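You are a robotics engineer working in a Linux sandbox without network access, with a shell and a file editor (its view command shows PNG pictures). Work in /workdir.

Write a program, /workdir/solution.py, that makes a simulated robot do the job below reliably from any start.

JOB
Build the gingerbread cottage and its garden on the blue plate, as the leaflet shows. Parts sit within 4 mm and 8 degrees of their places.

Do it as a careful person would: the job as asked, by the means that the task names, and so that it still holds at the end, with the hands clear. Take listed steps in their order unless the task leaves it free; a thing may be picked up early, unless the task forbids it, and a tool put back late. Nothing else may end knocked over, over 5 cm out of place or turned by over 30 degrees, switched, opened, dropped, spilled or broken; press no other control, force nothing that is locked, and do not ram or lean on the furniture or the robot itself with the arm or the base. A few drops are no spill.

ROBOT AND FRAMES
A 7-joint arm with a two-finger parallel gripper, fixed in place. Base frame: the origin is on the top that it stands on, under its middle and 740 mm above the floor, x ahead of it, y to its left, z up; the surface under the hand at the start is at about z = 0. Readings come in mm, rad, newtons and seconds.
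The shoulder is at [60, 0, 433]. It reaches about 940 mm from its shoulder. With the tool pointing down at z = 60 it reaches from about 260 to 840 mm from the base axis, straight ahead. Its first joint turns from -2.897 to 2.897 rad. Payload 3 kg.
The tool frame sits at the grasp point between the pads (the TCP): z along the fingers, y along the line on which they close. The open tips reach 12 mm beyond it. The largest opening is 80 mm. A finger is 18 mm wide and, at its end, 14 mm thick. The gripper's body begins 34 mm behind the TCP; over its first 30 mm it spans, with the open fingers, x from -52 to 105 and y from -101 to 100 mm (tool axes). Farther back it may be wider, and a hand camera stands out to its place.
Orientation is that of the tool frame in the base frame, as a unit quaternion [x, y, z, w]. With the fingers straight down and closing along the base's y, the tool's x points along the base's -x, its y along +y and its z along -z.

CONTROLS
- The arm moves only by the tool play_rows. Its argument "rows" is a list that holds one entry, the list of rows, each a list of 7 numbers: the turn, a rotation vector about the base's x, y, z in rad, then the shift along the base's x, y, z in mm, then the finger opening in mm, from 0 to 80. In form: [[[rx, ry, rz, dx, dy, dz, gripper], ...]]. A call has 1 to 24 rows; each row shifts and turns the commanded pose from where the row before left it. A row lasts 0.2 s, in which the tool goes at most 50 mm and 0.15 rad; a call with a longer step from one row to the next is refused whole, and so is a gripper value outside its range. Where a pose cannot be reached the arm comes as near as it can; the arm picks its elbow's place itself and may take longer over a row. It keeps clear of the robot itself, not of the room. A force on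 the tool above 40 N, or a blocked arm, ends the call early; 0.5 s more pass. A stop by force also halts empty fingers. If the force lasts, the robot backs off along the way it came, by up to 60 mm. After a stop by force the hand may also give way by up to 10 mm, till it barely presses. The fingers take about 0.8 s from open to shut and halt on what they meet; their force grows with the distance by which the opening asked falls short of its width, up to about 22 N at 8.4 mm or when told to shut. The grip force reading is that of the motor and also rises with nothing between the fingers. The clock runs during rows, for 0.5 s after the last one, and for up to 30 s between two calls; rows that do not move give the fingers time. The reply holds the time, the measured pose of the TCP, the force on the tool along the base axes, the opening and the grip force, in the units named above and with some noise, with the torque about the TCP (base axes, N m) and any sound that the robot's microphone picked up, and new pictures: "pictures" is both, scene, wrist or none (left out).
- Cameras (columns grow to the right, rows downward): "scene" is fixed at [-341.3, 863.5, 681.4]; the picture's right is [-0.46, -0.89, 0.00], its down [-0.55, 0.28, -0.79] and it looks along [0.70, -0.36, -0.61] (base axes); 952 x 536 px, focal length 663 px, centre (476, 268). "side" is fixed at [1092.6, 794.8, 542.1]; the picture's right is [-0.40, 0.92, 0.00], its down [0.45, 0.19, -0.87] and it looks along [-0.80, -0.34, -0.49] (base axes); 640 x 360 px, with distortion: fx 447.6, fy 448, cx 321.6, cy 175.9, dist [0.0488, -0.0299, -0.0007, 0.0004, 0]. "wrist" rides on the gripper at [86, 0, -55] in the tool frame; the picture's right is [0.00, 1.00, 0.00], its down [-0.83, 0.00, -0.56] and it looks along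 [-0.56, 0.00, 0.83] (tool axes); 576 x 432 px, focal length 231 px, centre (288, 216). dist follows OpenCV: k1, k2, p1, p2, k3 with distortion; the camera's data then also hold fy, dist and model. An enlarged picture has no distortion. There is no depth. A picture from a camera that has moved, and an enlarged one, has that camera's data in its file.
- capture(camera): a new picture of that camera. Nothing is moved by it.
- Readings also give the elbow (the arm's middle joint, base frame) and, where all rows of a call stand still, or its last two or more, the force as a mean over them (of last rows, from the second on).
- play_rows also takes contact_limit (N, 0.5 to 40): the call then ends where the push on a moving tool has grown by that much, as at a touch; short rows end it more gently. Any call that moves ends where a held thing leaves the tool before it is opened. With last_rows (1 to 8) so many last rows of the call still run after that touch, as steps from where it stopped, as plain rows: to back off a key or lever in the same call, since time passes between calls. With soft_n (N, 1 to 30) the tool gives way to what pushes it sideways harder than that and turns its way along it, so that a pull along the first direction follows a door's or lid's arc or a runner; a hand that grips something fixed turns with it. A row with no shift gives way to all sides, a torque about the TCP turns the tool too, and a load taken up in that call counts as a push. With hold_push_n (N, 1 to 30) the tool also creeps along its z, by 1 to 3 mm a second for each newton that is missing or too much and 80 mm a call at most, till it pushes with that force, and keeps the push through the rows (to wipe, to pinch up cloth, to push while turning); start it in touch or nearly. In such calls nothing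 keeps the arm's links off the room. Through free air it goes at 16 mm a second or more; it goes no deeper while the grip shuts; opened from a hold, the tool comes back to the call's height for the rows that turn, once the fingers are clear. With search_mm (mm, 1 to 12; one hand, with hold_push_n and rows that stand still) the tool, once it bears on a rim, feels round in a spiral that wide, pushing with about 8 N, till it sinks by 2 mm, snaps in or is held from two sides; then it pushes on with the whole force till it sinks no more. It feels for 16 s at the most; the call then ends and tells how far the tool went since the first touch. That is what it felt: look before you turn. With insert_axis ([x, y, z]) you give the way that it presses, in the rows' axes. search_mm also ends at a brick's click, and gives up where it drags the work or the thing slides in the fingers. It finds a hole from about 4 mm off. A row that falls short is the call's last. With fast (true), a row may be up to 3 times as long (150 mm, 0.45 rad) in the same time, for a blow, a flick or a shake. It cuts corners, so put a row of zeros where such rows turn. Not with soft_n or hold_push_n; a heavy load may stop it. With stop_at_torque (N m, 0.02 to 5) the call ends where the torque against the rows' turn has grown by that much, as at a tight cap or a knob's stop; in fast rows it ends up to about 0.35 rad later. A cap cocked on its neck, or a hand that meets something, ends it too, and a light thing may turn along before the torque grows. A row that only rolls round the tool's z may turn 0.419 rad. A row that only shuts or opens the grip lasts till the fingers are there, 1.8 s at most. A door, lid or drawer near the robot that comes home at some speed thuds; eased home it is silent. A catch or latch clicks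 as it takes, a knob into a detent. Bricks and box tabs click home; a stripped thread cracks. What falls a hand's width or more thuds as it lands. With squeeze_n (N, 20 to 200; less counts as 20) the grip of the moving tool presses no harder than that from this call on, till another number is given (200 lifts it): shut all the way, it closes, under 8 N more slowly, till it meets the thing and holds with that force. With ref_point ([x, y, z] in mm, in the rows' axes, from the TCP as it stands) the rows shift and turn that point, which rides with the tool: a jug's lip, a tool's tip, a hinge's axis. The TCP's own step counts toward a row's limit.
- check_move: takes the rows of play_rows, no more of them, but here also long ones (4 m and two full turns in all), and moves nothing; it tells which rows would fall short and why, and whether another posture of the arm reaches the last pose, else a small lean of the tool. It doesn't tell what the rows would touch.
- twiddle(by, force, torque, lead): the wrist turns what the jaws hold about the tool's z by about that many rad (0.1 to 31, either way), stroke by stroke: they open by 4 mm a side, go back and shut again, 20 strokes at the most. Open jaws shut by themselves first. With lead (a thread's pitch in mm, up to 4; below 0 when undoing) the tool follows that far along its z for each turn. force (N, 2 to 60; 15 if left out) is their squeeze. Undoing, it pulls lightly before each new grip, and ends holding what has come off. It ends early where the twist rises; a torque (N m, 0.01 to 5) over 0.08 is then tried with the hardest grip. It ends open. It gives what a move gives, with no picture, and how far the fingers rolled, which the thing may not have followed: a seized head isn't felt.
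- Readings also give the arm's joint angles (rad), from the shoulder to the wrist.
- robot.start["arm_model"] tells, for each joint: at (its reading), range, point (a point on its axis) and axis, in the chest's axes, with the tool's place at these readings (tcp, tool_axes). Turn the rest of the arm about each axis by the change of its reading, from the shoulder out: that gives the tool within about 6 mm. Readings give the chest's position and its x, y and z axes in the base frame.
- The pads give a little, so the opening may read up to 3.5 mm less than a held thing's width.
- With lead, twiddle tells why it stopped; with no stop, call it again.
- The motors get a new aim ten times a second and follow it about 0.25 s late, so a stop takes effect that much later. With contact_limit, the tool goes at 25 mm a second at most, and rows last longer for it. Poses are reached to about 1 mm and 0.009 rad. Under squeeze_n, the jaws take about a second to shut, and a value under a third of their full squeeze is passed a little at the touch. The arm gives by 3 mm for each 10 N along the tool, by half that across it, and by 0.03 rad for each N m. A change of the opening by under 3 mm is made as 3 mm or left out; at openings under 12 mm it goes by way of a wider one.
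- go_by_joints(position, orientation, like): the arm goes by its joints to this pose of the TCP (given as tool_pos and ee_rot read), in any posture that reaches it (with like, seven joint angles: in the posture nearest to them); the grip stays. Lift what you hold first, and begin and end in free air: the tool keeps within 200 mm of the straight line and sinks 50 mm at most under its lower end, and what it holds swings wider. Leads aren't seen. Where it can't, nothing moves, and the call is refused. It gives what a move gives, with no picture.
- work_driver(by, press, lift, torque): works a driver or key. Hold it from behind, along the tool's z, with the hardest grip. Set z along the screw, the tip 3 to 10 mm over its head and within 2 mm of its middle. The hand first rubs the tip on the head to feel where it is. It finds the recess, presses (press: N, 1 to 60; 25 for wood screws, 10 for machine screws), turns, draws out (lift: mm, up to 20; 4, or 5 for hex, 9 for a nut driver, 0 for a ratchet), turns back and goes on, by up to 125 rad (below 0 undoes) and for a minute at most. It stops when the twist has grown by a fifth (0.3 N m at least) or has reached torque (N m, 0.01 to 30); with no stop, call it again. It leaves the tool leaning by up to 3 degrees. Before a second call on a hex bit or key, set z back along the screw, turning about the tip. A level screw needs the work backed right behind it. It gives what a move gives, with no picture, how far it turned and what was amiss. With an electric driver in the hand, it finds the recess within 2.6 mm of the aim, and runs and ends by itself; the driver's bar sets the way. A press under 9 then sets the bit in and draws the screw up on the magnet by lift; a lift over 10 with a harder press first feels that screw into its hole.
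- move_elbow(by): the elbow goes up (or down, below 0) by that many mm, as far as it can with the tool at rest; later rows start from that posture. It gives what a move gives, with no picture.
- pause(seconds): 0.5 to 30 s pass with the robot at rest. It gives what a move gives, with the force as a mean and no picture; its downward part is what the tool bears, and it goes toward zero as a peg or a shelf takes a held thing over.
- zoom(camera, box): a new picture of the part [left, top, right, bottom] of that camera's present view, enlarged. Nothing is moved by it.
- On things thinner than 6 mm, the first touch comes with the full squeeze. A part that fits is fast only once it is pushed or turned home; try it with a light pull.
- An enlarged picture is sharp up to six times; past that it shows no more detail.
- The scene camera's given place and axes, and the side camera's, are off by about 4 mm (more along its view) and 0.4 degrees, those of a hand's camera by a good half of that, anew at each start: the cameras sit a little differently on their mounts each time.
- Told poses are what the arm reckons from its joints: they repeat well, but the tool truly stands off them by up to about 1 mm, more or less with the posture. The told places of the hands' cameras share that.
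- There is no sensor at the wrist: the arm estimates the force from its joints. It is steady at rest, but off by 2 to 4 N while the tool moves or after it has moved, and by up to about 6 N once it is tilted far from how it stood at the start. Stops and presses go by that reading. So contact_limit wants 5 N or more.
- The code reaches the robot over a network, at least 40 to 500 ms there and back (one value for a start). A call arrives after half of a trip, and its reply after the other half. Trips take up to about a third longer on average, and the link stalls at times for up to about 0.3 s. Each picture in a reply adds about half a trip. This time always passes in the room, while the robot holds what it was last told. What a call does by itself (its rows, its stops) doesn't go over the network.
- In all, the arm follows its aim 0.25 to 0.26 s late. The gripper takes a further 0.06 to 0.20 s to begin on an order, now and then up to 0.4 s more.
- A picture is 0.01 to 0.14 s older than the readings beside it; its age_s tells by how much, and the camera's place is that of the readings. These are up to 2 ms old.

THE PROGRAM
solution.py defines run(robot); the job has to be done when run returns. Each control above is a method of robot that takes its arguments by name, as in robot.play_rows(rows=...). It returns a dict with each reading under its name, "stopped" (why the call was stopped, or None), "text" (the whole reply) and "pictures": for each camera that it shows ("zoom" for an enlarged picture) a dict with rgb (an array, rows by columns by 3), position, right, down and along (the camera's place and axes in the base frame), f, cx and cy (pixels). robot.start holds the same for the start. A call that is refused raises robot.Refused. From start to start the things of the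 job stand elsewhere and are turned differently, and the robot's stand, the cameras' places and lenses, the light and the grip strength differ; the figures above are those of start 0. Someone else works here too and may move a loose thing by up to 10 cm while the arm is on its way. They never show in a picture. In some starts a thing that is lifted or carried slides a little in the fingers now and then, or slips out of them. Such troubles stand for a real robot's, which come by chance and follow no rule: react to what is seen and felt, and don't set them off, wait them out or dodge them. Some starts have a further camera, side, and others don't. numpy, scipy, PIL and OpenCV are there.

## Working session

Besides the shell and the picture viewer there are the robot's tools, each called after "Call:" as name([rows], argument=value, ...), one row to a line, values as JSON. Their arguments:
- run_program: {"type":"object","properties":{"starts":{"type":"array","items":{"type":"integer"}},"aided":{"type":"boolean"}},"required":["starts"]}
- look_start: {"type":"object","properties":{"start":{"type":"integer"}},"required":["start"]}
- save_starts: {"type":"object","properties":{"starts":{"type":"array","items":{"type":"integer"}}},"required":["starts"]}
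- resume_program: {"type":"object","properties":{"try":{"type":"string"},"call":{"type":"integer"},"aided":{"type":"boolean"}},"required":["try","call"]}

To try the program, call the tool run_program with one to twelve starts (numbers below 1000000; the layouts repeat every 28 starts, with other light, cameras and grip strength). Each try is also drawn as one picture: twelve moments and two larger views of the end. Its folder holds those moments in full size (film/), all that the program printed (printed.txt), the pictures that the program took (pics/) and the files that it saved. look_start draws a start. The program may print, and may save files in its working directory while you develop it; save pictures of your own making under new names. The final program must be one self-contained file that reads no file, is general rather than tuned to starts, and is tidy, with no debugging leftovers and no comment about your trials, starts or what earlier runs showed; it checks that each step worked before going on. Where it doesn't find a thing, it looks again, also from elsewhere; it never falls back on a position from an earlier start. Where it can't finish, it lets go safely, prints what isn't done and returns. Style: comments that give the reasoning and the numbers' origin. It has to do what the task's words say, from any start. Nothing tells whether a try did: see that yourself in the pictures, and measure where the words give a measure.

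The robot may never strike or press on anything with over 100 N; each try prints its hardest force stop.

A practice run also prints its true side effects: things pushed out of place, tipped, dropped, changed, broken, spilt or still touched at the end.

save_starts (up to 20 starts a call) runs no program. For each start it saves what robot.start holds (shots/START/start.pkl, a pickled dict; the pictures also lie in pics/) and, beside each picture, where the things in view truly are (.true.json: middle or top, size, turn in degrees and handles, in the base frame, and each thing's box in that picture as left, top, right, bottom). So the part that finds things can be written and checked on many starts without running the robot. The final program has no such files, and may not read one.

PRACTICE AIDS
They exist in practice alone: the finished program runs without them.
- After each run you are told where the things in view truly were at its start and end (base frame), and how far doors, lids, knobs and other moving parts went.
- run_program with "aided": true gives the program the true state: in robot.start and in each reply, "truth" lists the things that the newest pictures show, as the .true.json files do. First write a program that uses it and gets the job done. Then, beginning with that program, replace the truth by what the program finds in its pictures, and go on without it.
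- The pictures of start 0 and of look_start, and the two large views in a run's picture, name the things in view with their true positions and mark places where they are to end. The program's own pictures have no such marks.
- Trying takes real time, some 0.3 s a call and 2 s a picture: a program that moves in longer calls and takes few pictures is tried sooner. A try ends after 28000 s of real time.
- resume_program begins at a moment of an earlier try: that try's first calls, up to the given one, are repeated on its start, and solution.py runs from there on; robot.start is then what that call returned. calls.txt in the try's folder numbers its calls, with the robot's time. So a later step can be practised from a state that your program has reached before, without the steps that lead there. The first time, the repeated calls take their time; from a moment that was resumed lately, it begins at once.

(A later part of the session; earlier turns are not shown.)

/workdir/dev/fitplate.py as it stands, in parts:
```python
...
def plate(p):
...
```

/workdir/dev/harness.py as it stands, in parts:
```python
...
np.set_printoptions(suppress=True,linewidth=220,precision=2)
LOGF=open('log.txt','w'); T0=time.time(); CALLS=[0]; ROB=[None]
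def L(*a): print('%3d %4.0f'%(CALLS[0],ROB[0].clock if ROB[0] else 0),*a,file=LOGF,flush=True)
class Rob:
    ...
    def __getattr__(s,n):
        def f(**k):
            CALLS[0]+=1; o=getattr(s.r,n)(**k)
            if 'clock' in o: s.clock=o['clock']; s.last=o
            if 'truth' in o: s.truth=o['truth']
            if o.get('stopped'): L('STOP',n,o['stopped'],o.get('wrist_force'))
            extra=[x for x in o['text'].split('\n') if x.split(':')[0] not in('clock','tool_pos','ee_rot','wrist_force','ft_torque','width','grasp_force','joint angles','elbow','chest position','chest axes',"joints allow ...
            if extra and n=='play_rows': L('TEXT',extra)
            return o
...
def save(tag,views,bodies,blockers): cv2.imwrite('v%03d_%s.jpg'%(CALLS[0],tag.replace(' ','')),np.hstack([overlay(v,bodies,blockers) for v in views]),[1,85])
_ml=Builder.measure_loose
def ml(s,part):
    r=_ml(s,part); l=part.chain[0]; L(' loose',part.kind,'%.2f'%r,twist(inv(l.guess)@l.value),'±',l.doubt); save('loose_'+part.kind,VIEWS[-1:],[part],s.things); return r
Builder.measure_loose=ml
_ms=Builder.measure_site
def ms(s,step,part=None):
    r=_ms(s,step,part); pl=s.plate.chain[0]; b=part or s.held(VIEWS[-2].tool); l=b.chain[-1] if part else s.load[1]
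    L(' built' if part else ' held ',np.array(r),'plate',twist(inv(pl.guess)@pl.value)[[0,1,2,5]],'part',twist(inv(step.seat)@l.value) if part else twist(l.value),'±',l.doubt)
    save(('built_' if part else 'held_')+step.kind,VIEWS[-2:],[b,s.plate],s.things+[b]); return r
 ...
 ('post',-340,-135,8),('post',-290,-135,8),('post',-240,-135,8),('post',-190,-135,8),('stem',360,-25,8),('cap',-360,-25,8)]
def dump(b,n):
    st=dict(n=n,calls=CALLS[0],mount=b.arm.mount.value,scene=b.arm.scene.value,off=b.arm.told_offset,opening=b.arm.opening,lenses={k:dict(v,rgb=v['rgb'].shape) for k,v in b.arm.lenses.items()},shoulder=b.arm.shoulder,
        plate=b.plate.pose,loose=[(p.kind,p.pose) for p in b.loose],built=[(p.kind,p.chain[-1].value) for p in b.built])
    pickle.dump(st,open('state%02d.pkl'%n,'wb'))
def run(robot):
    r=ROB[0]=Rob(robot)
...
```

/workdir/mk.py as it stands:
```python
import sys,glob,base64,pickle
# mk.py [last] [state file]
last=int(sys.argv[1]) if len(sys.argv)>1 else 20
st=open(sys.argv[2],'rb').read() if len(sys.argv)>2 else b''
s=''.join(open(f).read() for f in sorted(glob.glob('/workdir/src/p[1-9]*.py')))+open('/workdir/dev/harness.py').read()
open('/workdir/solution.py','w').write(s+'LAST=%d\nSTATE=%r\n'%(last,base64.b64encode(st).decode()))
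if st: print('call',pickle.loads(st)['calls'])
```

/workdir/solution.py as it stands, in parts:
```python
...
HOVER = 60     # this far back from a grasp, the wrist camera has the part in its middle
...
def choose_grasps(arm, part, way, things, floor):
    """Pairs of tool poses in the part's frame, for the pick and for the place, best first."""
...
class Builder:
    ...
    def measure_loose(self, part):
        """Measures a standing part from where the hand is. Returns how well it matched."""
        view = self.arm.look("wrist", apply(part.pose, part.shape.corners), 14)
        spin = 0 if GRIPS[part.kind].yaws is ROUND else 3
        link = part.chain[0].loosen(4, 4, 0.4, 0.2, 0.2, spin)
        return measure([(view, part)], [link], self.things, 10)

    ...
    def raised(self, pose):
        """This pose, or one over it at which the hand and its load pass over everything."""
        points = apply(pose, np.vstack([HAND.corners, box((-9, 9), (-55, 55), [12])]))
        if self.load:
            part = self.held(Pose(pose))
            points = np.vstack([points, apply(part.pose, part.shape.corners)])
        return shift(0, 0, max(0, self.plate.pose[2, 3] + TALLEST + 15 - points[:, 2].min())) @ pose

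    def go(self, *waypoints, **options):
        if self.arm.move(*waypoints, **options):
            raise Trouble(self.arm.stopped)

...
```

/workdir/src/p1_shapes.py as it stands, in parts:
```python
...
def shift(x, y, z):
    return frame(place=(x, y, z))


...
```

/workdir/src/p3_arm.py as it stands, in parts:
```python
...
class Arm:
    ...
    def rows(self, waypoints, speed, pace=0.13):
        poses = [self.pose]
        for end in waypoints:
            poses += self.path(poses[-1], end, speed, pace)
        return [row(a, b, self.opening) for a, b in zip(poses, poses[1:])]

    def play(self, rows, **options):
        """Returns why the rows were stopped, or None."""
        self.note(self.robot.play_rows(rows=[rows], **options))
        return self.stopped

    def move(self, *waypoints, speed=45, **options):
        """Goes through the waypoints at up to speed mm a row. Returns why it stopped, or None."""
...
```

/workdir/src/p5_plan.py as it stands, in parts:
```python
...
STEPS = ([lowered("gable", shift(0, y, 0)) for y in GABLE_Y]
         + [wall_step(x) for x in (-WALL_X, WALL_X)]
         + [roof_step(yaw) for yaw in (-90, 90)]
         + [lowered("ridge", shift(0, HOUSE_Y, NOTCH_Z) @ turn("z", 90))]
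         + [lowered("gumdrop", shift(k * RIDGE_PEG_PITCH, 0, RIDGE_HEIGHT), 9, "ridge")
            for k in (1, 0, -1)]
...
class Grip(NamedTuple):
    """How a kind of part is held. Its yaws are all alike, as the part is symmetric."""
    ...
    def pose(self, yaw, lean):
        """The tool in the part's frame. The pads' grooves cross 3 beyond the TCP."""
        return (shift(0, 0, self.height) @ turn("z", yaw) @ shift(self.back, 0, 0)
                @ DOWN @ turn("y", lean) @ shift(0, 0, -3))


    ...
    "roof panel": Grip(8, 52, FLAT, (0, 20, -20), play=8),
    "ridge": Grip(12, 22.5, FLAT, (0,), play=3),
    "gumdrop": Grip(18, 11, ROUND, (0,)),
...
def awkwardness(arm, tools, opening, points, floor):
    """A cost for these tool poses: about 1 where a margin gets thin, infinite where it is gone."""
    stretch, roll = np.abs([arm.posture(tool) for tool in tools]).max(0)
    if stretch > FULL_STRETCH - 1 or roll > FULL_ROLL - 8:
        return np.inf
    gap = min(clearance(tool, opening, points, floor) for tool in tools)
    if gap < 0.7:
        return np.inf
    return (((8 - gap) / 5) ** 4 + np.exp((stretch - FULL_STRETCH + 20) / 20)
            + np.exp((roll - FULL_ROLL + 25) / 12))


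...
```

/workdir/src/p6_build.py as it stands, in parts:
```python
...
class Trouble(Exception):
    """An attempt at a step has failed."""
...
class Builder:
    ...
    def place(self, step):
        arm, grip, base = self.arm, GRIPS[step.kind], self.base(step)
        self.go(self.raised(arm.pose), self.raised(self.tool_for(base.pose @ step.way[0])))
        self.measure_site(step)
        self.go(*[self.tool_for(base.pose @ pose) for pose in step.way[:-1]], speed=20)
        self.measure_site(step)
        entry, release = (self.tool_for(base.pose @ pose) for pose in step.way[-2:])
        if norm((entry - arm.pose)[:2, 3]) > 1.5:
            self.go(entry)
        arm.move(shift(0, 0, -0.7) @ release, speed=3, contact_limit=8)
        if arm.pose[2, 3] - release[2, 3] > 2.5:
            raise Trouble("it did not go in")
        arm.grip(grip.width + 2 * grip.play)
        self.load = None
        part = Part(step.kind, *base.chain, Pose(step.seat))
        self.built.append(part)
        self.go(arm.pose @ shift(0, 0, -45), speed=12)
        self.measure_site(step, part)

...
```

```bash
cd /workdir; cat runs/011_start0/log.txt | cut -c1-200
```

```text
 13   18 TEXT ['mean force: [1.29, 0.56, 1.16]']
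 13   18  grip 80 -> 80.0 0.0 force [1.4, 0.7, 1.1] [1.3, 0.7, 1.2] moved [ 0.83  0.16 -0.25]
 16   19 TEXT ['mean force: [1.25, 0.57, 1.17]']
 16   19  grip 30 -> 29.6 0.1 force [1.3, 0.7, 1.2] [1.1, 0.5, 1.1] moved [ 0.75  0.1  -0.28]
 17   19 cal 0.8325325208015939 [-0.11  0.59  1.12  0.01  0.    0.01] [-1.26  1.33 -2.23 -0.02  0.15  0.02]
 17   19 scene 0.8667589548364768
 17   19 STEP 0 gable real 15
 19   23  loose gable 0.93 [-0.4  -0.2  -0.28 -0.12  0.07  0.05] ± [0.56 0.22 0.37 0.14 0.19 0.09]
 21   27  move {'speed': 5, 'contact_limit': 10} err [ 0.1   0.43 -0.26] [0.01 0.04 0.05] w 21.4
 22   28 TEXT ['mean force: [0.08, -0.53, 2.28]']
 22   28  grip 0 -> 7.0 22.0 force [-0.4, -0.6, 1.7] [0.4, -0.3, 2.4] moved [-0.4  0.5 -0.1]
 26   33  held  [0.87 0.76] plate [-0.18  0.57 -0.49 -0.04] part [ 0.41  0.06 -0.8  -0.9  -0.1   0.24] ± [0.27 0.11 0.22 0.14 0.18 0.13]
 29   36  held  [0.9  0.83] plate [-0.06 -0.58  0.34 -0.  ] part [ 0.18  0.1  -0.31 -0.74  0.1   0.18] ± [0.19 0.1  0.18 0.11 0.17 0.11]
 30   39 STOP play_rows stopped in row 6: the force on the tool changed by as much as was asked; the commanded pose now lies on the row's line, as far along as the tool got [0.3, 0.4, 1.1]
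 30   39 TEXT ["stopped in row 6: the force on the tool changed by as much as was asked; the commanded pose now lies on the row's line, as far along as the tool got"]
 30   39  move {'speed': 3, 'contact_limit': 8} err [0.45 0.12 0.51] [-0.02  0.28  0.25] w 7.0
 31   40 TEXT ['mean force: [-0.09, 0.6, 0.81]']
 31   40  grip 16 -> 16.4 0.1 force [0.3, 0.4, 1.1] [0.0, 0.5, 0.7] moved [-0.1  0.  -0. ]
 34   42  built [0.91 0.91] plate [-0.38  0.64 -0.05  0.01] part [ 0.42 -0.02  0.26  0.48  0.17 -0.06] ± [0.2  0.18 0.13 0.13 0.13 0.09]
 34   42 STEP 1 gable real 40
 36   45  loose gable 0.97 [ 0.31 -0.64 -0.39 -0.13  0.07  0.01] ± [0.35 0.22 0.31 0.14 0.18 0.09]
 38   49  move {'speed': 5, 'contact_limit': 10} err [ 0.21 -0.19 -0.74] [-0.11  0.16 -0.1 ] w 22.2
 39   50 TEXT ['mean force: [1.24, 0.6, 1.3]']
 39   50  grip 0 -> 6.6 22.3 force [0.9, 1.0, 0.7] [1.4, 0.6, 1.9] moved [ 0. -0.  0.]
 43   54  held  [0.88 0.68] plate [ 0.58 -0.39 -0.11  0.04] part [ 0.11  0.   -1.86 -0.5  -0.13  0.11] ± [0.24 0.13 0.3  0.14 0.2  0.12]
 46   57  held  [0.89 0.77] plate [-0.23 -0.06 -0.17  0.02] part [ 0.11  0.32 -0.93 -0.46 -0.01  0.12] ± [0.19 0.1  0.2  0.11 0.18 0.1 ]
 47   60  move {'speed': 3, 'contact_limit': 8} err [0.1  0.51 1.39] [ 0.02 -0.04  0.03] w 6.6
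 48   61 TEXT ['mean force: [-0.05, 0.53, 2.6]']
 48   61  grip 16 -> 15.6 0.0 force [-0.5, 0.7, 4.5] [0.3, 0.4, 1.6] moved [ 0.6  -0.89  1.31]
 51   63  built [0.88 0.74] plate [-0.04  0.22  0.07 -0.01] part [-0.81  0.33 -0.54  0.41  0.33  0.09] ± [0.22 0.17 0.14 0.13 0.14 0.09]
 51   63 STEP 2 wall real 65
 56   72  loose wall 0.90 [-0.4  -0.48  0.03  0.03  0.02 -0.03] ± [0.53 0.16 0.36 0.15 0.2  0.14]
 58   76  move {'speed': 5, 'contact_limit': 10} err [ 0.31 -0.16  0.35] [0.07 0.02 0.21] w 21.8
 59   77 TEXT ['mean force: [0.26, 0.8, 0.4]']
 59   77  grip 0 -> 6.6 21.6 force [0.3, 0.7, 0.5] [0.4, 0.8, 0.4] moved [ 0.1 -0.   0.1]
 63   84  held  [0.86 0.64] plate [-0.47 -0.19  0.9  -0.01] part [ 0.14  0.1  -0.78  0.05 -1.32 -0.53] ± [0.29 0.1  0.33 0.21 0.39 0.18]
 66   89  held  [0.88 0.81] plate [ 0.18 -0.2  -0.17 -0.03] part [ 0.08 -0.08 -0.02 -0.09 -0.13 -0.71] ± [0.33 0.11 0.28 0.38 0.37 0.22]
 67   91  move {'speed': 3, 'contact_limit': 8} err [ 0.62 -0.18  0.33] [-0.29  0.33  0.39] w 6.6
 68   92 TEXT ['mean force: [0.04, 0.25, 1.12]']
 68   92  grip 16 -> 16.8 0.1 force [0.1, 0.2, 1.2] [0.0, 0.4, 1.0] moved [-0. -0.  0.]
 71   94  built [0.9  0.92] plate [ 0.09  0.08  0.23 -0.06] part [ 0.7   0.09 -0.36 -0.01  0.26 -0.61] ± [0.32 0.43 0.2  0.41 0.47 0.23]
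 71   94 STEP 3 wall real 96
 73   99  loose wall 0.94 [-0.14 -0.51 -0.04  0.01  0.   -0.1 ] ± [0.52 0.16 0.36 0.15 0.2  0.14]
 75  102  move {'speed': 5, 'contact_limit': 10} err [0.16 0.23 0.83] [ 0.09  0.   -0.09] w 21.8
 76  104 TEXT ['mean force: [-0.02, 0.32, 0.03]']
 76  104  grip 0 -> 6.2 22.3 force [0.2, 0.3, -0.1] [0.0, 0.3, 0.2] moved [ 0.1 -0.1  0.3]
 80  110  held  [0.86 0.66] plate [-0.02  0.35  0.32  0.07] part [ 0.68 -0.08 -2.9   0.14 -1.22 -1.16] ± [0.38 0.11 0.31 0.17 0.41 0.16]
 83  116  held  [0.89 0.68] plate [-0.03 -0.16 -0.42  0.04] part [-0.14 -0.11 -1.69  0.07 -1.35 -1.45] ± [0.32 0.1  0.35 0.25 0.42 0.21]
 84  118  move {'speed': 3, 'contact_limit': 8} err [0.8  0.64 2.43] [ 0.34 -0.41  0.19] w 6.2
 85  120 TEXT ['mean force: [-1.02, 0.32, 1.74]']
 85  120  grip 16 -> 16.0 0.0 force [-1.4, -0.7, 7.8] [-1.0, 0.4, 1.6] moved [ 0.2  -0.11  0.1 ]
 86  122  move {'speed': 12} err [ 0.18 -0.63 -2.59] [-0.16  0.49 -0.  ] w 16.0
 88  122  built [0.93 0.87] plate [-0.06 -0.23 -0.07  0.02] part [ 0.47  0.18 -0.56 -0.05 -0.01 -1.5 ] ± [0.28 0.35 0.18 0.34 0.36 0.2 ]
 88  122 STEP 4 roof panel real 126
 90  127  loose roof panel 0.93 [ 1.24 -0.03  0.02 -0.22  0.   -0.14] ± [0.54 0.17 0.37 0.16 0.2  0.12]
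 92  131  move {'speed': 5, 'contact_limit': 10} err [ 0.03 -0.13 -0.26] [-0.2   0.23  0.1 ] w 22.2
 93  133 TEXT ['mean force: [0.02, 0.88, 0.99]']
 93  133  grip 0 -> 7.0 21.8 force [0.0, 0.7, 0.9] [0.0, 1.0, 1.0] moved [-0.  0.  0.]
 97  139  held  [0.81 0.62] plate [-0.24  0.16  0.1  -0.06] part [-1.26 -0.17  2.29 -0.21 -1.91  0.31] ± [0.52 0.09 0.71 0.2  0.76 0.11]
100  141  held  [0.62 0.86] plate [ 0.3   0.01  0.12 -0.01] part [ 2.5  -0.35 -0.09  0.83  0.56 -0.14] ± [0.34 0.1  0.49 0.17 0.37 0.12]
102  144  move {'speed': 3, 'contact_limit': 8} err [0.72 0.91 0.16] [0.32 0.09 0.17] w 7.0
103  146 TEXT ['mean force: [-0.27, 0.38, 1.09]']
103  146  grip 24 -> 24.2 0.0 force [-0.4, -0.3, 1.9] [-0.3, 0.5, 0.8] moved [-0.1   0.14  0.03]
106  147  built [0.81 0.77] plate [-0.09  0.13 -0.03 -0.05] part [ 0.49  0.16  0.21  0.64  0.41 -0.  ] ± [0.31 0.13 0.32 0.15 0.34 0.13]
106  147 STEP 5 roof panel real 155
108  152  loose roof panel 0.84 [-0.6   0.47 -0.01  0.04 -0.02  0.06] ± [0.32 0.18 0.39 0.17 0.19 0.12]
110  156  move {'speed': 5, 'contact_limit': 10} err [-0.13 -0.07  0.39] [-0.29  0.02 -0.17] w 21.1
111  158 TEXT ['mean force: [0.13, 0.45, 0.89]']
111  158  grip 0 -> 7.0 22.2 force [0.4, 0.6, 0.9] [0.0, 0.4, 0.9] moved [0. 0. 0.]
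115  164  held  [0.86 0.74] plate [ 0.65  0.09 -0.55  0.09] part [ 0.69  0.26  0.26 -0.05 -0.31  0.16] ± [0.22 0.1  0.27 0.24 0.11 0.12]
118  166  held  [0.84 0.73] plate [ 0.14  0.2  -0.19 -0.07] part [ 0.58  0.38  0.26 -0.04 -0.45  0.09] ± [0.21 0.09 0.28 0.24 0.11 0.12]
119  168  move {'speed': 3, 'contact_limit': 8} err [1.08 0.59 0.95] [ 0.02  0.22 -0.03] w 7.0
120  169 TEXT ['mean force: [-0.09, -0.27, 1.71]']
120  169  grip 24 -> 24.2 0.6 force [-0.3, -0.3, 4.5] [-0.2, -0.3, 1.0] moved [ 0.09 -0.57  0.82]
123  171  built [0.9  0.84] plate [-0.06 -0.32 -0.08  0.03] part [ 0.75 -0.35  0.12  0.78  0.09 -0.06] ± [0.16 0.16 0.12 0.18 0.12 0.13]
123  171 STEP 6 ridge real 182
```

```bash
cd /workdir; cat > dev/mont.py <<'E'
import sys,cv2,glob,numpy as np
# mont.py dir pattern... -> dev/a.jpg
d=sys.argv[1]; fs=[f for p in sys.argv[2:] for f in sorted(glob.glob(f'{d}/{p}*.jpg'))]
ims=[cv2.imread(f) for f in fs]; W=max(1344,max(i.shape[1] for i in ims)); rows=[]; cur=[]
for f,i in zip(fs,ims):
    cv2.putText(i,f.split('/')[-1],(4,14),0,0.5,(0,255,255),1)
    if sum(c.shape[1] for c in cur)+i.shape[1]>W: rows.append(cur); cur=[]
    cur.append(i)
rows.append(cur)
out=np.vstack([np.pad(np.hstack(r),((0,0),(0,W-sum(c.shape[1] for c in r)),(0,0))) for r in rows])
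cv2.imwrite('/workdir/dev/a.jpg',out,[1,88])
E
python3 dev/mont.py runs/011_start0 v080 v083 v100
```

```text
(no output)
```

View /workdir/dev/a.jpg

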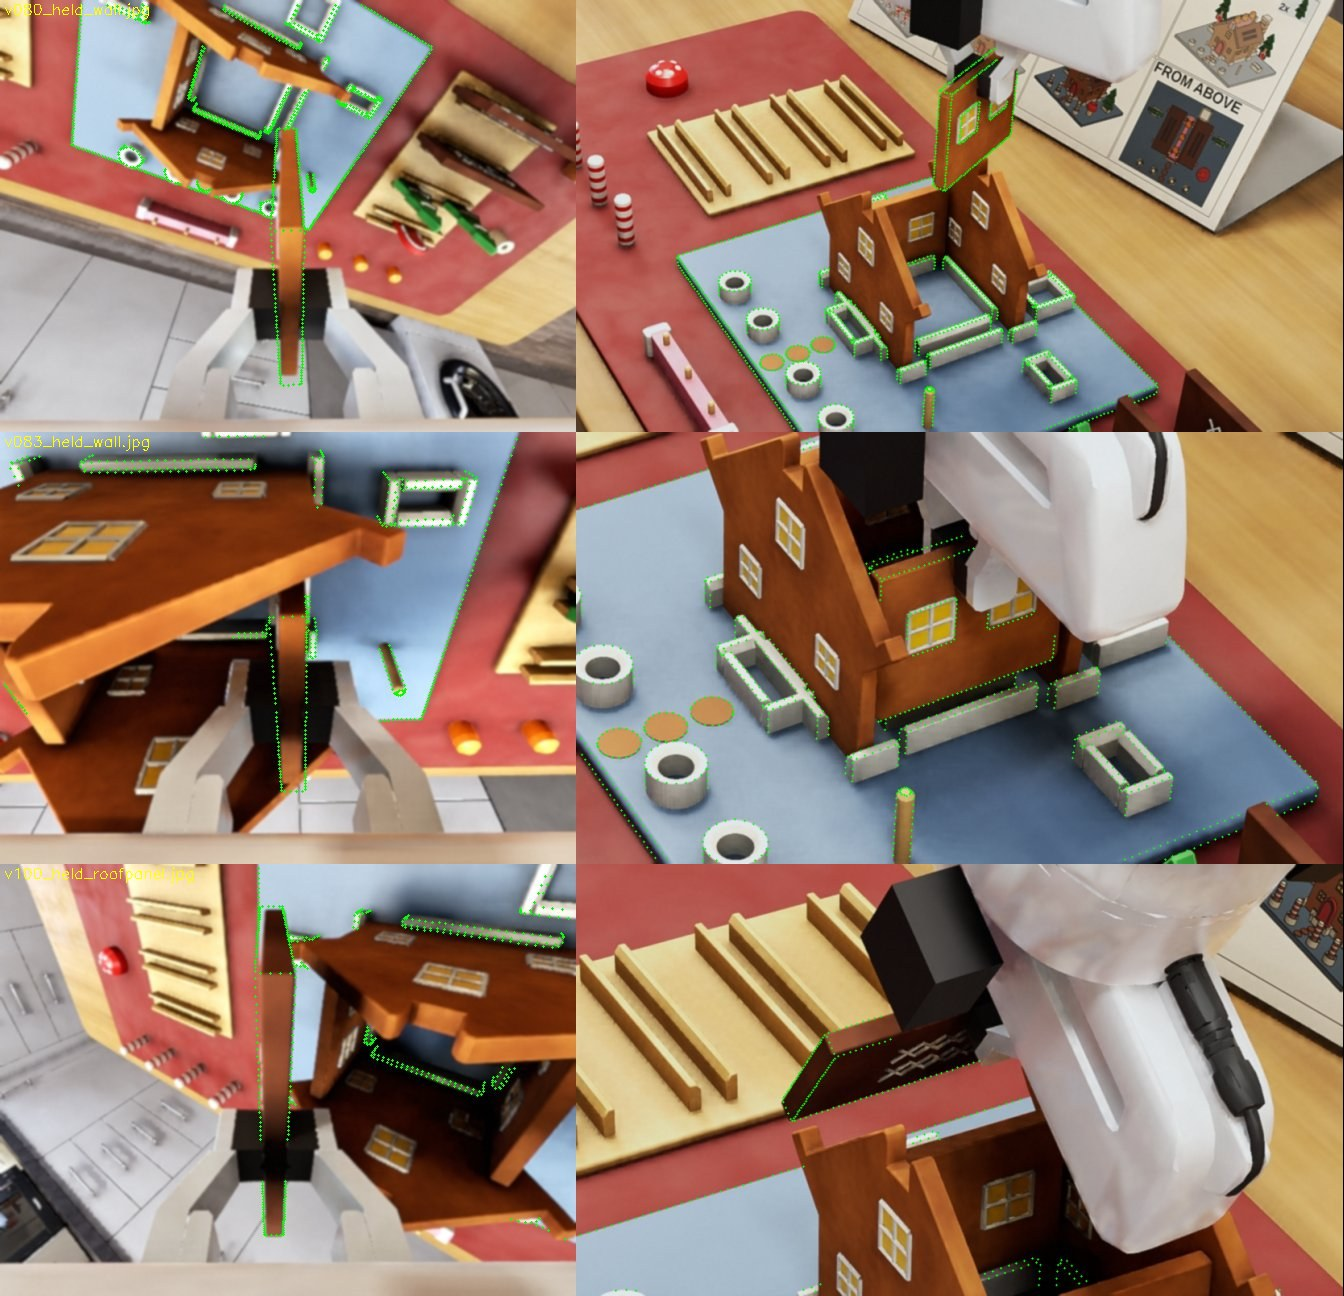

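```bash
cd /workdir; ls runs/011_start0/pics | tail -30 | tr '\n' ' '; python3 - <<'E'
import cv2,numpy as np
a=cv2.imread('runs/011_start0/pics/079_zoom.png'); b=cv2.imread('runs/011_start0/pics/099_zoom.png'); c=cv2.imread('runs/011_start0/pics/025_zoom.png')
r=[cv2.resize(x[y0:y0+330,218:358],None,fx=3,fy=3,interpolation=cv2.INTER_CUBIC) for x,y0 in((a,90),(b,60),(c,60))]
cv2.imwrite('dev/a.png',np.hstack(r))
E
```

```text
106_zoom.json 106_zoom.png 109_zoom.json 109_zoom.png 117_zoom.json 117_zoom.png 118_zoom.json 118_zoom.png 120_zoom.json 120_zoom.png 121_zoom.json 121_zoom.png 127_zoom.json 127_zoom.png 128_zoom.json 128_zoom.png 130_zoom.json 130_zoom.png 137_zoom.json 137_zoom.png 138_zoom.json 138_zoom.png 141_zoom.json 141_zoom.png 142_zoom.json 142_zoom.png 146_zoom.json 146_zoom.png 147_zoom.json 147_zoom.png [ WARN:0@0.016] global loadsave.cpp:275 findDecoder imread_('runs/011_start0/pics/099_zoom.png'): can't open/read file: check file path/integrity
[ WARN:0@0.016] global loadsave.cpp:275 findDecoder imread_('runs/011_start0/pics/025_zoom.png'): can't open/read file: check file path/integrity
Traceback (most recent call last):
  File "<stdin>", line 3, in <module>
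TypeError: 'NoneType' object is not subscriptable
```

View /workdir/dev/a.png

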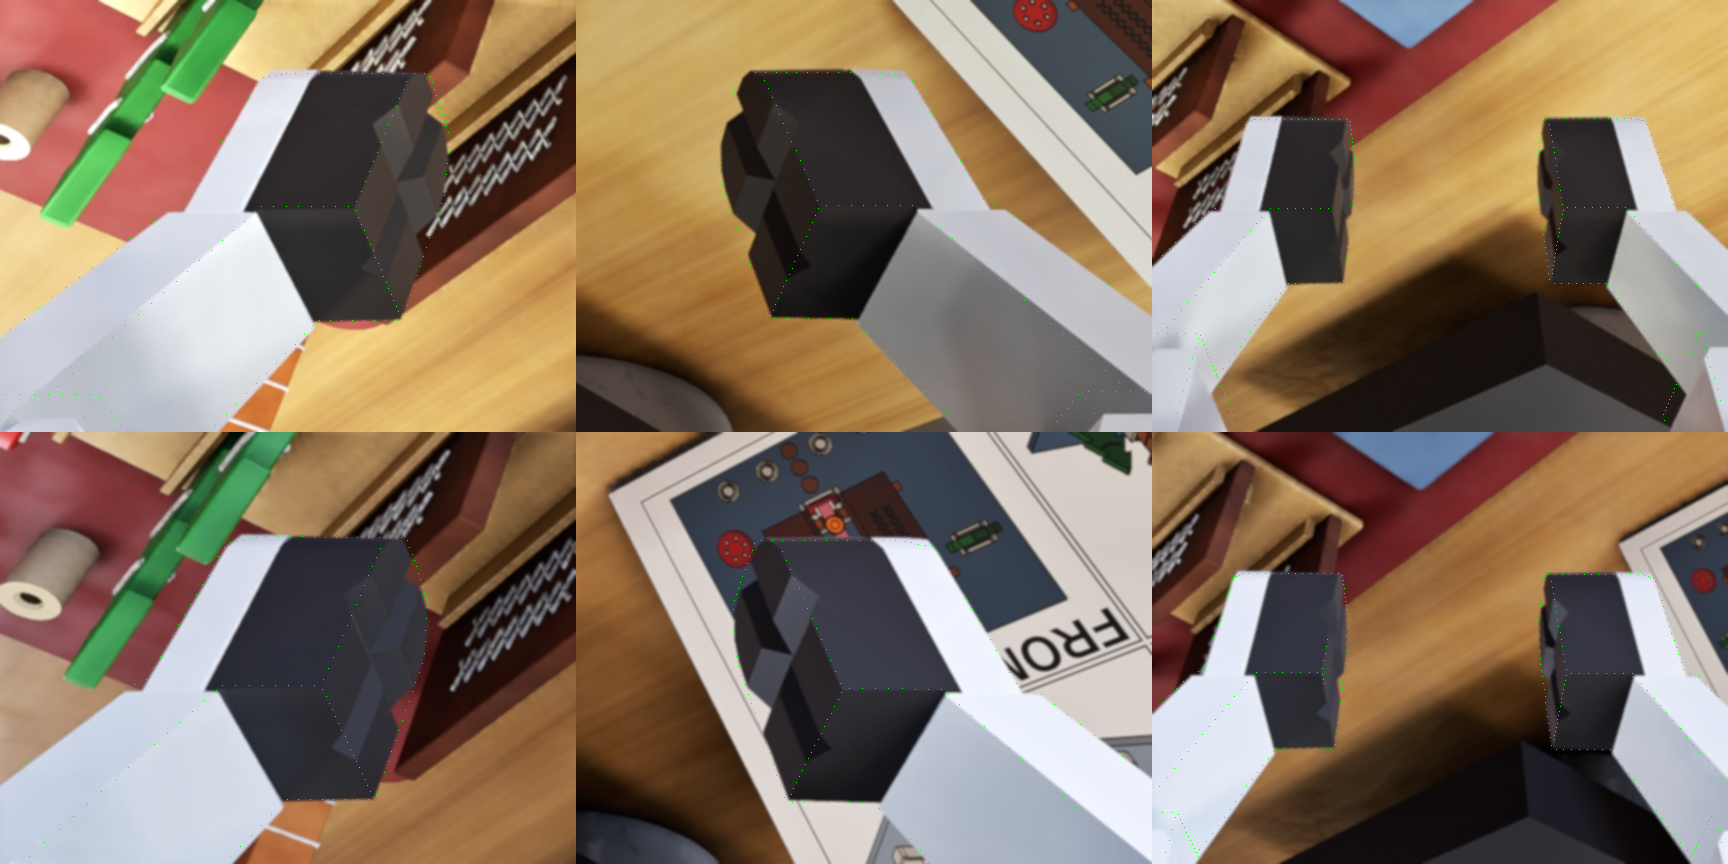

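```bash
cd /workdir; ls runs/011_start0/pics | grep png | tr '\n' ' ' | sed 's/_zoom.png//g'; python3 - <<'E'
import cv2,numpy as np,glob
fs=sorted(glob.glob('runs/011_start0/pics/*zoom.png'))
# pictures: 1 scene, 5 cal, 3 fingers, then 7 per step
g=lambda step,k: cv2.imread(fs[9+7*step+k])
r=[cv2.resize(x[y0:y0+330,218:358],None,fx=3,fy=3,interpolation=cv2.INTER_CUBIC) for x,y0 in((g(3,1),90),(g(4,3),40),(g(0,1),60))]
cv2.imwrite('dev/a.png',np.hstack(r))
E
```

```text
000_scene.png 000_side.png 000_wrist.png 001 004 007 009 012 014 016 017 020 022 030 031 033 034 039 040 043 050 051 054 055 060 061 067 075 076 079 080 085 086 089 096 097 100 101 105 106 109 117 118 120 121 127 128 130 137 138 141 142 146 147 
```

View /workdir/dev/a.png

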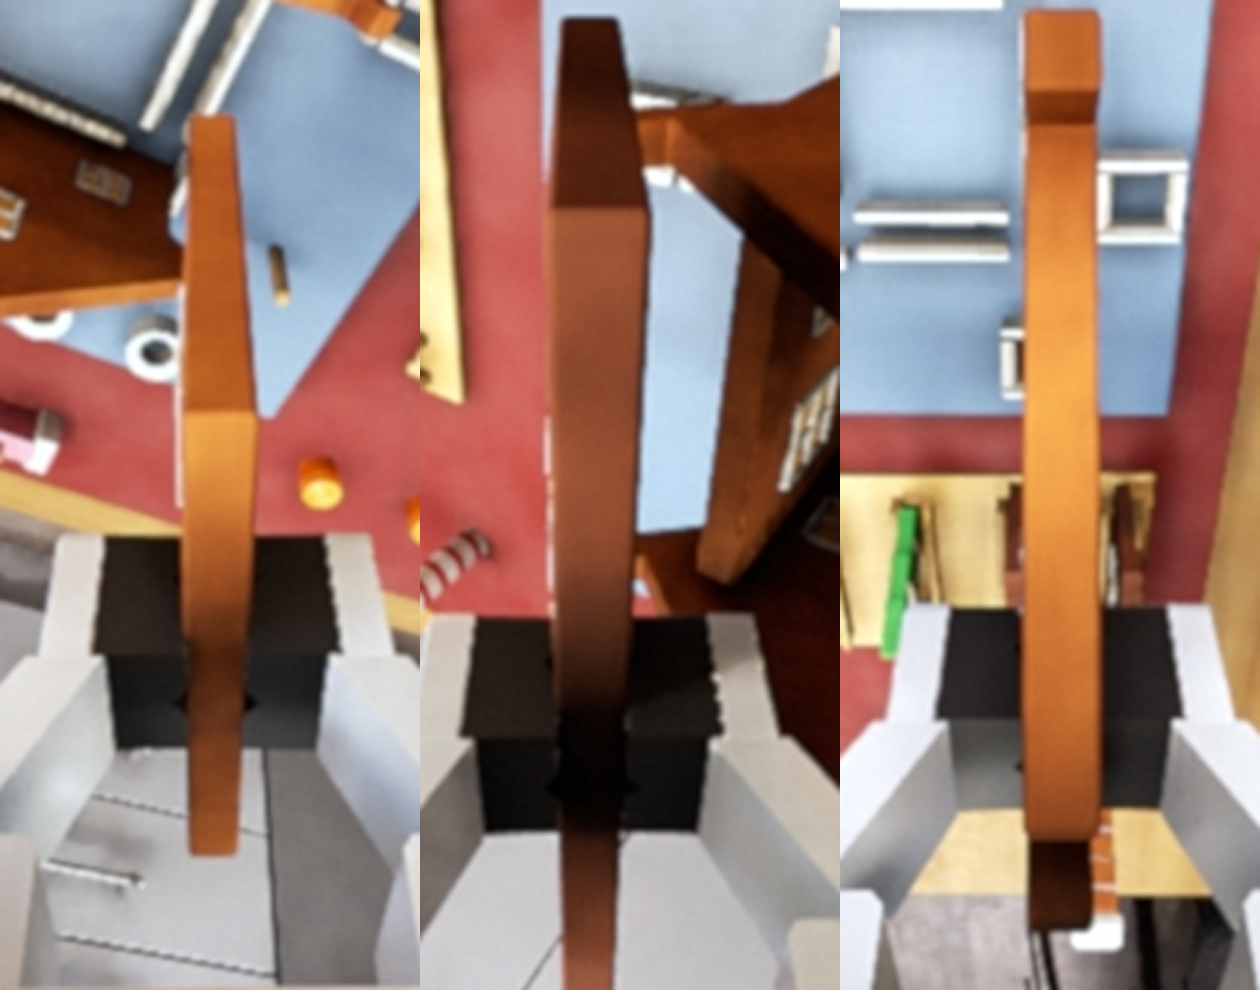

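```bash
cd /workdir; python3 - <<'E'
s=open('src/p5_plan.py').read()
s=s.replace("    if gap < 0.7:\n","    if gap < -1:  # the measurements' own error\n").replace('Grip(12, 22.5,','Grip(12, 23,')
open('src/p5_plan.py','w').write(s)
s=open('src/p6_build.py').read()
s=s.replace('''        arm.move(shift(0, 0, -0.7) @ release, speed=3, contact_limit=8)
        if arm.pose[2, 3] - release[2, 3] > 2.5:
            raise Trouble("it did not go in")
''','''        touched = arm.move(shift(0, 0, -2) @ release, speed=2.5, contact_limit=7)
        short = arm.pose[2, 3] - release[2, 3]
        if short > 3.5:
            raise Trouble("it did not go in")
        if not touched and short > -1:  # unload the arm, or it would spring down at the release
            arm.play([[0, 0, 0, 0, 0, float(short + 1.5), 0]])
''')
open('src/p6_build.py','w').write(s)
s=open('dev/harness.py').read()
s=s.replace('''            if 'truth' in o: s.truth=o['truth']
''','''            if 'truth' in o: s.truth=o['truth']
            if n=='zoom': REC.append({k:v for k,v in o['pictures']['zoom'].items()})
''')
s=s.replace("if extra and n=='play_rows'","extra=[x for x in extra if not x.startswith(('mean force','stopped'))]\n            if extra and n=='play_rows'")
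s=s.replace("L('STOP',n,o['stopped'],","L('STOP',n,o['stopped'][:150].replace('the force on the tool changed by as much as was asked','touch').split('; the commanded')[0],")
s=s.replace("ROB=[None]\n","ROB=[None]; REC=[]\n")
s=s.replace('''def dump(b,n):
    st=dict(''','''def dump(b,n): pickle.dump(state(b,n),open('state%02d.pkl'%n,'wb'))
def state(b,n):
    return dict(pose=b.arm.pose,width=b.arm.width,load=b.load and (b.load[0],b.load[1].value,b.load[2]),''').replace("    pickle.dump(st,open('state%02d.pkl'%n,'wb'))\n","")
s=s.replace('''    r=_ms(s,step,part); ''','''    st=state(s,[x is step for x in STEPS].index(True)); del REC[:]
    r=_ms(s,step,part); record(st,'built' if part else 'held'); ''')
s=s.replace('''    r=_ml(s,part); ''','''    st=state(s,s.loose.index(part)); del REC[:]
    r=_ml(s,part); record(st,'loose'); ''')
s=s.replace("_ml=Builder","def record(st,tag): pickle.dump(dict(st=st,tag=tag,truth=ROB[0].truth,pics=[dict(p,rgb=cv2.imencode('.jpg',p['rgb'],[1,97])[1]) for p in REC]),open('m%03d.pkl'%CALLS[0],'wb'))\n_ml=Builder")
open('dev/harness.py','w').write(s)
E
python3 mk.py 20 runs/011_start0/state06.pkl; sed -n 121,125p runs/011_start0/calls.txt
```

```text
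call 123
121 171.2 s play_rows
122 171.3 s zoom
123 171.4 s zoom
```

Call:
resume_program(try="runs/011_start0", call=123, aided=true)

```text
start 0: the program ran to its end; ended at 182 s after 7 calls; force stops 0; side effects: ginger ridge broken; bit~0/0 is still touched; picture: runs/012_start0/film.png
truly, at the start (base frame, mm): cottage plate middle [317.0, 453.0, 28.0], turned -180.0 degrees; gingerbread gable middle [552.0, 409.0, 67.0], turned -180.0 degrees; gingerbread gable middle [552.0, 359.0, 67.0], turned -180.0 degrees; gingerbread wall middle [552.0, 509.0, 46.0], turned -180.0 degrees; gingerbread wall middle [552.0, 459.0, 46.0], turned -180.0 degrees; gingerbread roof panel middle [82.0, 408.0, 42.0], turned -180.0 degrees; gingerbread roof panel middle [82.0, 358.0, 42.0], turned -180.0 degrees; wafer ridge middle [317.0, 613.0, 23.0], turned -90.0 degrees; orange gumdrop middle [147.0, 588.0, 17.0], turned -180.0 degrees; orange gumdrop middle [92.0, 588.0, 17.0], turned -180.0 degrees; orange gumdrop middle [37.0, 588.0, 17.0], turned -180.0 degrees; biscuit door middle [82.0, 508.0, 39.0], turned -180.0 degrees; biscuit tree middle [116.0, 458.0, 53.0], turned -180.0 degrees; biscuit tree middle [48.0, 458.0, 53.0], turned -180.0 degrees; fudge chimney middle [-43.0, 368.0, 71.0], turned -180.0 degrees; peppermint post middle [657.0, 589.0, 28.0], turned -180.0 degrees
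truly, at the end (base frame, mm): cottage plate middle [317.0, 453.0, 28.0], turned -180.0 degrees; gingerbread gable middle [317.0, 482.0, 70.0], turned -180.0 degrees; gingerbread gable middle [317.0, 394.0, 70.0], turned -180.0 degrees; gingerbread wall middle [273.0, 436.0, 49.0], turned -91.0 degrees; gingerbread wall middle [361.0, 437.0, 49.0], turned -91.0 degrees; gingerbread roof panel middle [276.0, 437.0, 103.0], turned 90.0 degrees; gingerbread roof panel middle [358.0, 439.0, 103.0], turned 90.0 degrees; wafer ridge middle [-11354.0, 10546.0, -60725.0], turned -90.0 degrees; orange gumdrop middle [147.0, 588.0, 17.0], turned -180.0 degrees; orange gumdrop middle [92.0, 588.0, 17.0], turned -180.0 degrees; orange gumdrop middle [37.0, 588.0, 17.0], turned -180.0 degrees; biscuit door middle [82.0, 508.0, 39.0], turned -180.0 degrees; biscuit tree middle [116.0, 458.0, 53.0], turned -180.0 degrees; biscuit tree middle [48.0, 458.0, 53.0], turned -180.0 degrees; fudge chimney middle [-43.0, 368.0, 71.0], turned -180.0 degrees; peppermint post middle [657.0, 589.0, 28.0], turned -180.0 degrees
trouble 6 the fingers did not close on it
```

```bash
cd /workdir; cat runs/012_start0/log.txt | cut -c1-220; cat runs/012_start0/calls.txt | tail -9; python3 dev/mont.py runs/012_start0 v
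```

```text
123  171 STEP 6 ridge real 153
125  176  loose ridge 0.95 [-0.05 -0.08 -0.2   0.01  0.06  0.06] ± [0.18 0.08 0.28 0.19 0.17 0.08]
127  180  move {'speed': 5, 'contact_limit': 10} err [-0.12 -0.    0.81] [ 0.14 -0.17 -0.39] w 26.9
128  181 TEXT ['heard: crash']
128  181  grip 0 -> 3.5 22.0 force [0.3, 1.2, 1.6] [0.6, 0.6, 1.3] moved [ 0.2  0.  -0. ]
128  181 TROUBLE the fingers did not close on it
122 171.3 s zoom
123 171.4 s zoom
124 176.2 s play_rows
125 176.3 s zoom
126 177.8 s play_rows
127 179.9 s play_rows
128 181.3 s play_rows
129 181.5 s zoom
130 181.7 s zoom
```

View /workdir/dev/a.jpg

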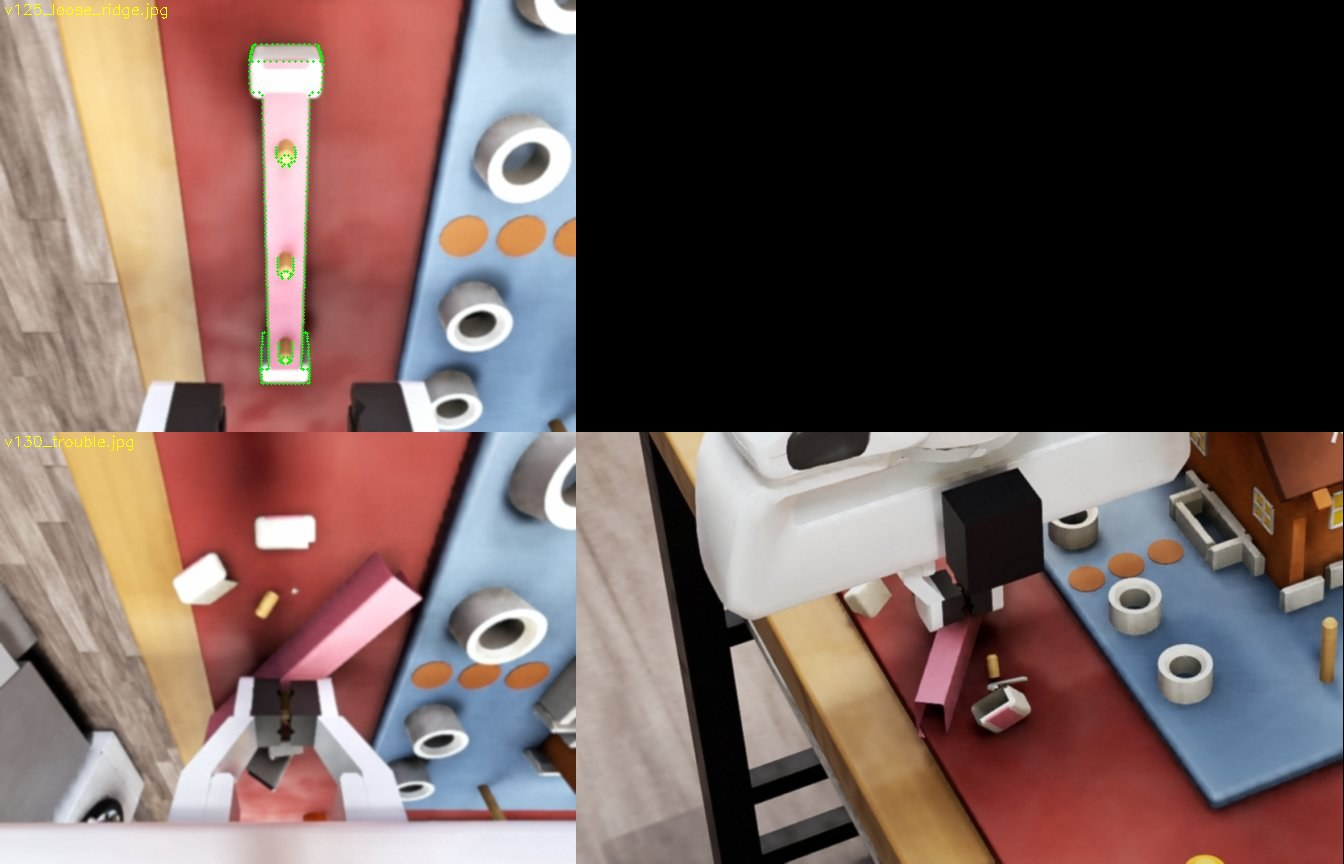

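```bash
cd /workdir; ls runs/002_start1/pics runs/004_start14/pics runs/005_start14/pics pics | grep png | tr '\n' ' '; python3 - <<'E'
import cv2,glob,numpy as np
fs=sorted(glob.glob('runs/002_start1/pics/*.png'))[:24]
ims=[]
for f in fs:
    i=cv2.resize(cv2.imread(f),(288,200)); cv2.putText(i,f.split('/')[-1],(4,14),0,0.5,(0,255,255),1); ims.append(i)
while len(ims)%5: ims.append(ims[0]*0)
cv2.imwrite('dev/a.jpg',np.vstack([np.hstack(ims[i:i+5]) for i in range(0,len(ims),5)]))
E
```

```text
000_scene.png 000_side.png 000_wrist.png 000_scene.png 000_side.png 000_wrist.png 001_zoom.png 002_zoom.png 003_zoom.png 004_zoom.png 005_zoom.png 000_scene.png 000_side.png 000_wrist.png 001_zoom.png 002_zoom.png 003_zoom.png 004_zoom.png 005_zoom.png 006_zoom.png 007_zoom.png 008_zoom.png 009_zoom.png 010_zoom.png 011_zoom.png 012_zoom.png 013_zoom.png 014_zoom.png 015_zoom.png 016_zoom.png 017_zoom.png 018_zoom.png 019_zoom.png 020_zoom.png 021_zoom.png 022_zoom.png 023_zoom.png 024_zoom.png 025_zoom.png 026_zoom.png 
```

View /workdir/dev/a.jpg

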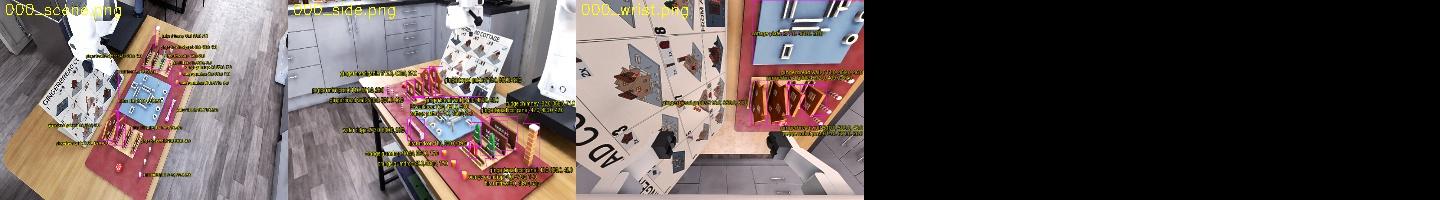

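```bash
cd /workdir; python3 - <<'E'
import cv2,glob,numpy as np
fs=sorted(glob.glob('runs/004_start14/pics/*zoom.png'))+sorted(glob.glob('runs/005_start14/pics/*zoom.png'))[:15]
ims=[]
for f in fs:
    i=cv2.resize(cv2.imread(f),(288,170),interpolation=cv2.INTER_AREA); cv2.putText(i,f[5:8]+f.split('/')[-1][:3],(4,14),0,0.5,(0,255,255),1); ims.append(i)
while len(ims)%5: ims.append(ims[0]*0)
cv2.imwrite('dev/a.jpg',np.vstack([np.hstack(ims[i:i+5]) for i in range(0,len(ims),5)]))
E
```

```text
(no output)
```

View /workdir/dev/a.jpg

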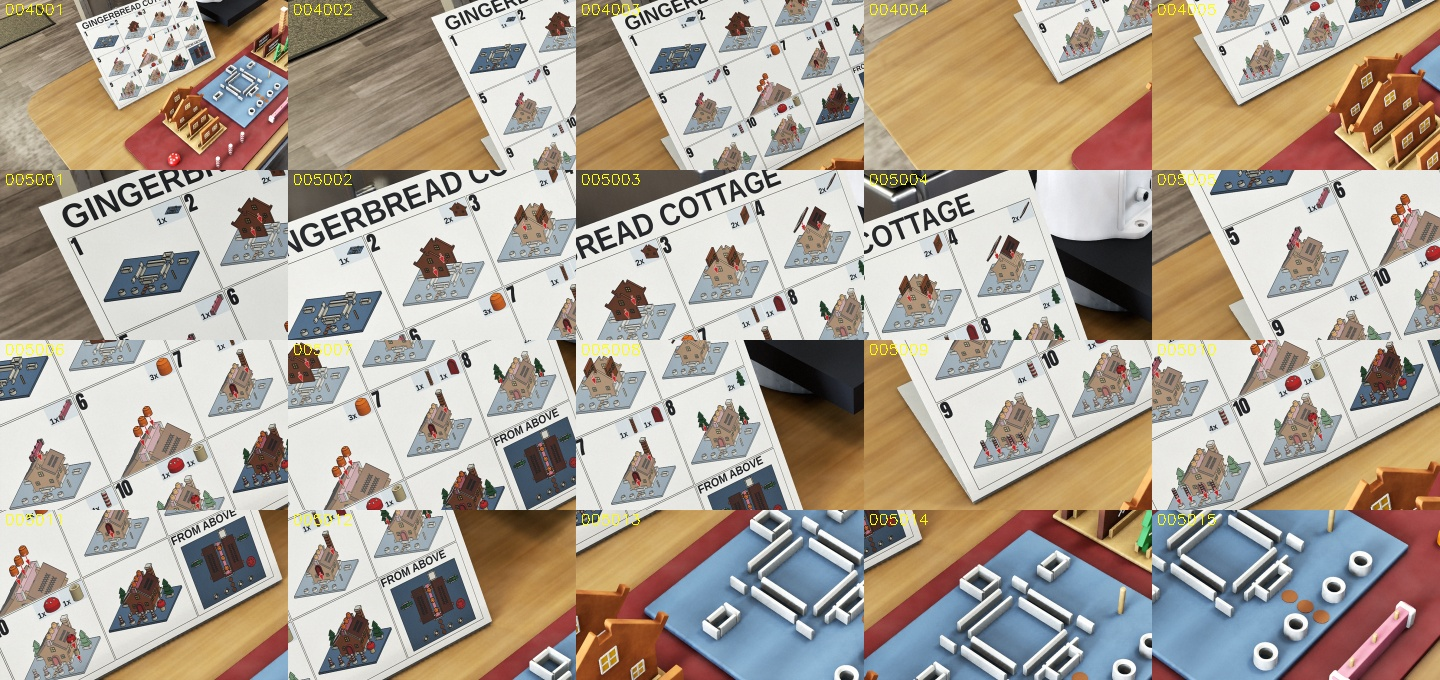

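```bash
cd /workdir; cat > dev/exp_ridge.py <<'E'

def exp(b):
    arm=b.arm; part=[p for p in b.loose if p.kind=='ridge'][0]; step=STEPS[6]
    grasp,_=choose_grasps(arm,part,[b.plate.pose@p for p in step.way],[t for t in b.things if t is not part],b.floor)[0]
    arm.opening=26; hover=part.pose@grasp@shift(0,0,-HOVER)
    b.go(b.raised(arm.pose),b.raised(hover),hover); b.measure_loose(part)
    def G(o,n=3,**k):
        arm.opening=o; arm.play([[0]*6+[o]]*n,**k); r=ROB[0].last; L('G',o,k,'w',r['width'],'F',r['grasp_force']); return 'crash' in r['text']
    for o in(16,12.5,16,12,16,11.5,16,11,16,11,16,10.5,16,10,16,26): G(o)
    b.go(part.pose@grasp@shift(0,0,-30),speed=15); b.go(part.pose@grasp,speed=5,contact_limit=10)
    for o in(13,12.5,12,11.75,11.5,11.25,11,10.75,10.5,10,9.5,9,8,7,6,5):
        G(17)
        if G(o) or G(o): break
Builder.do=lambda b,s:exp(b)
LAST=7
E
python3 mk.py 7 runs/011_start0/state06.pkl; cat dev/exp_ridge.py >> solution.py
```

```text
call 123
```

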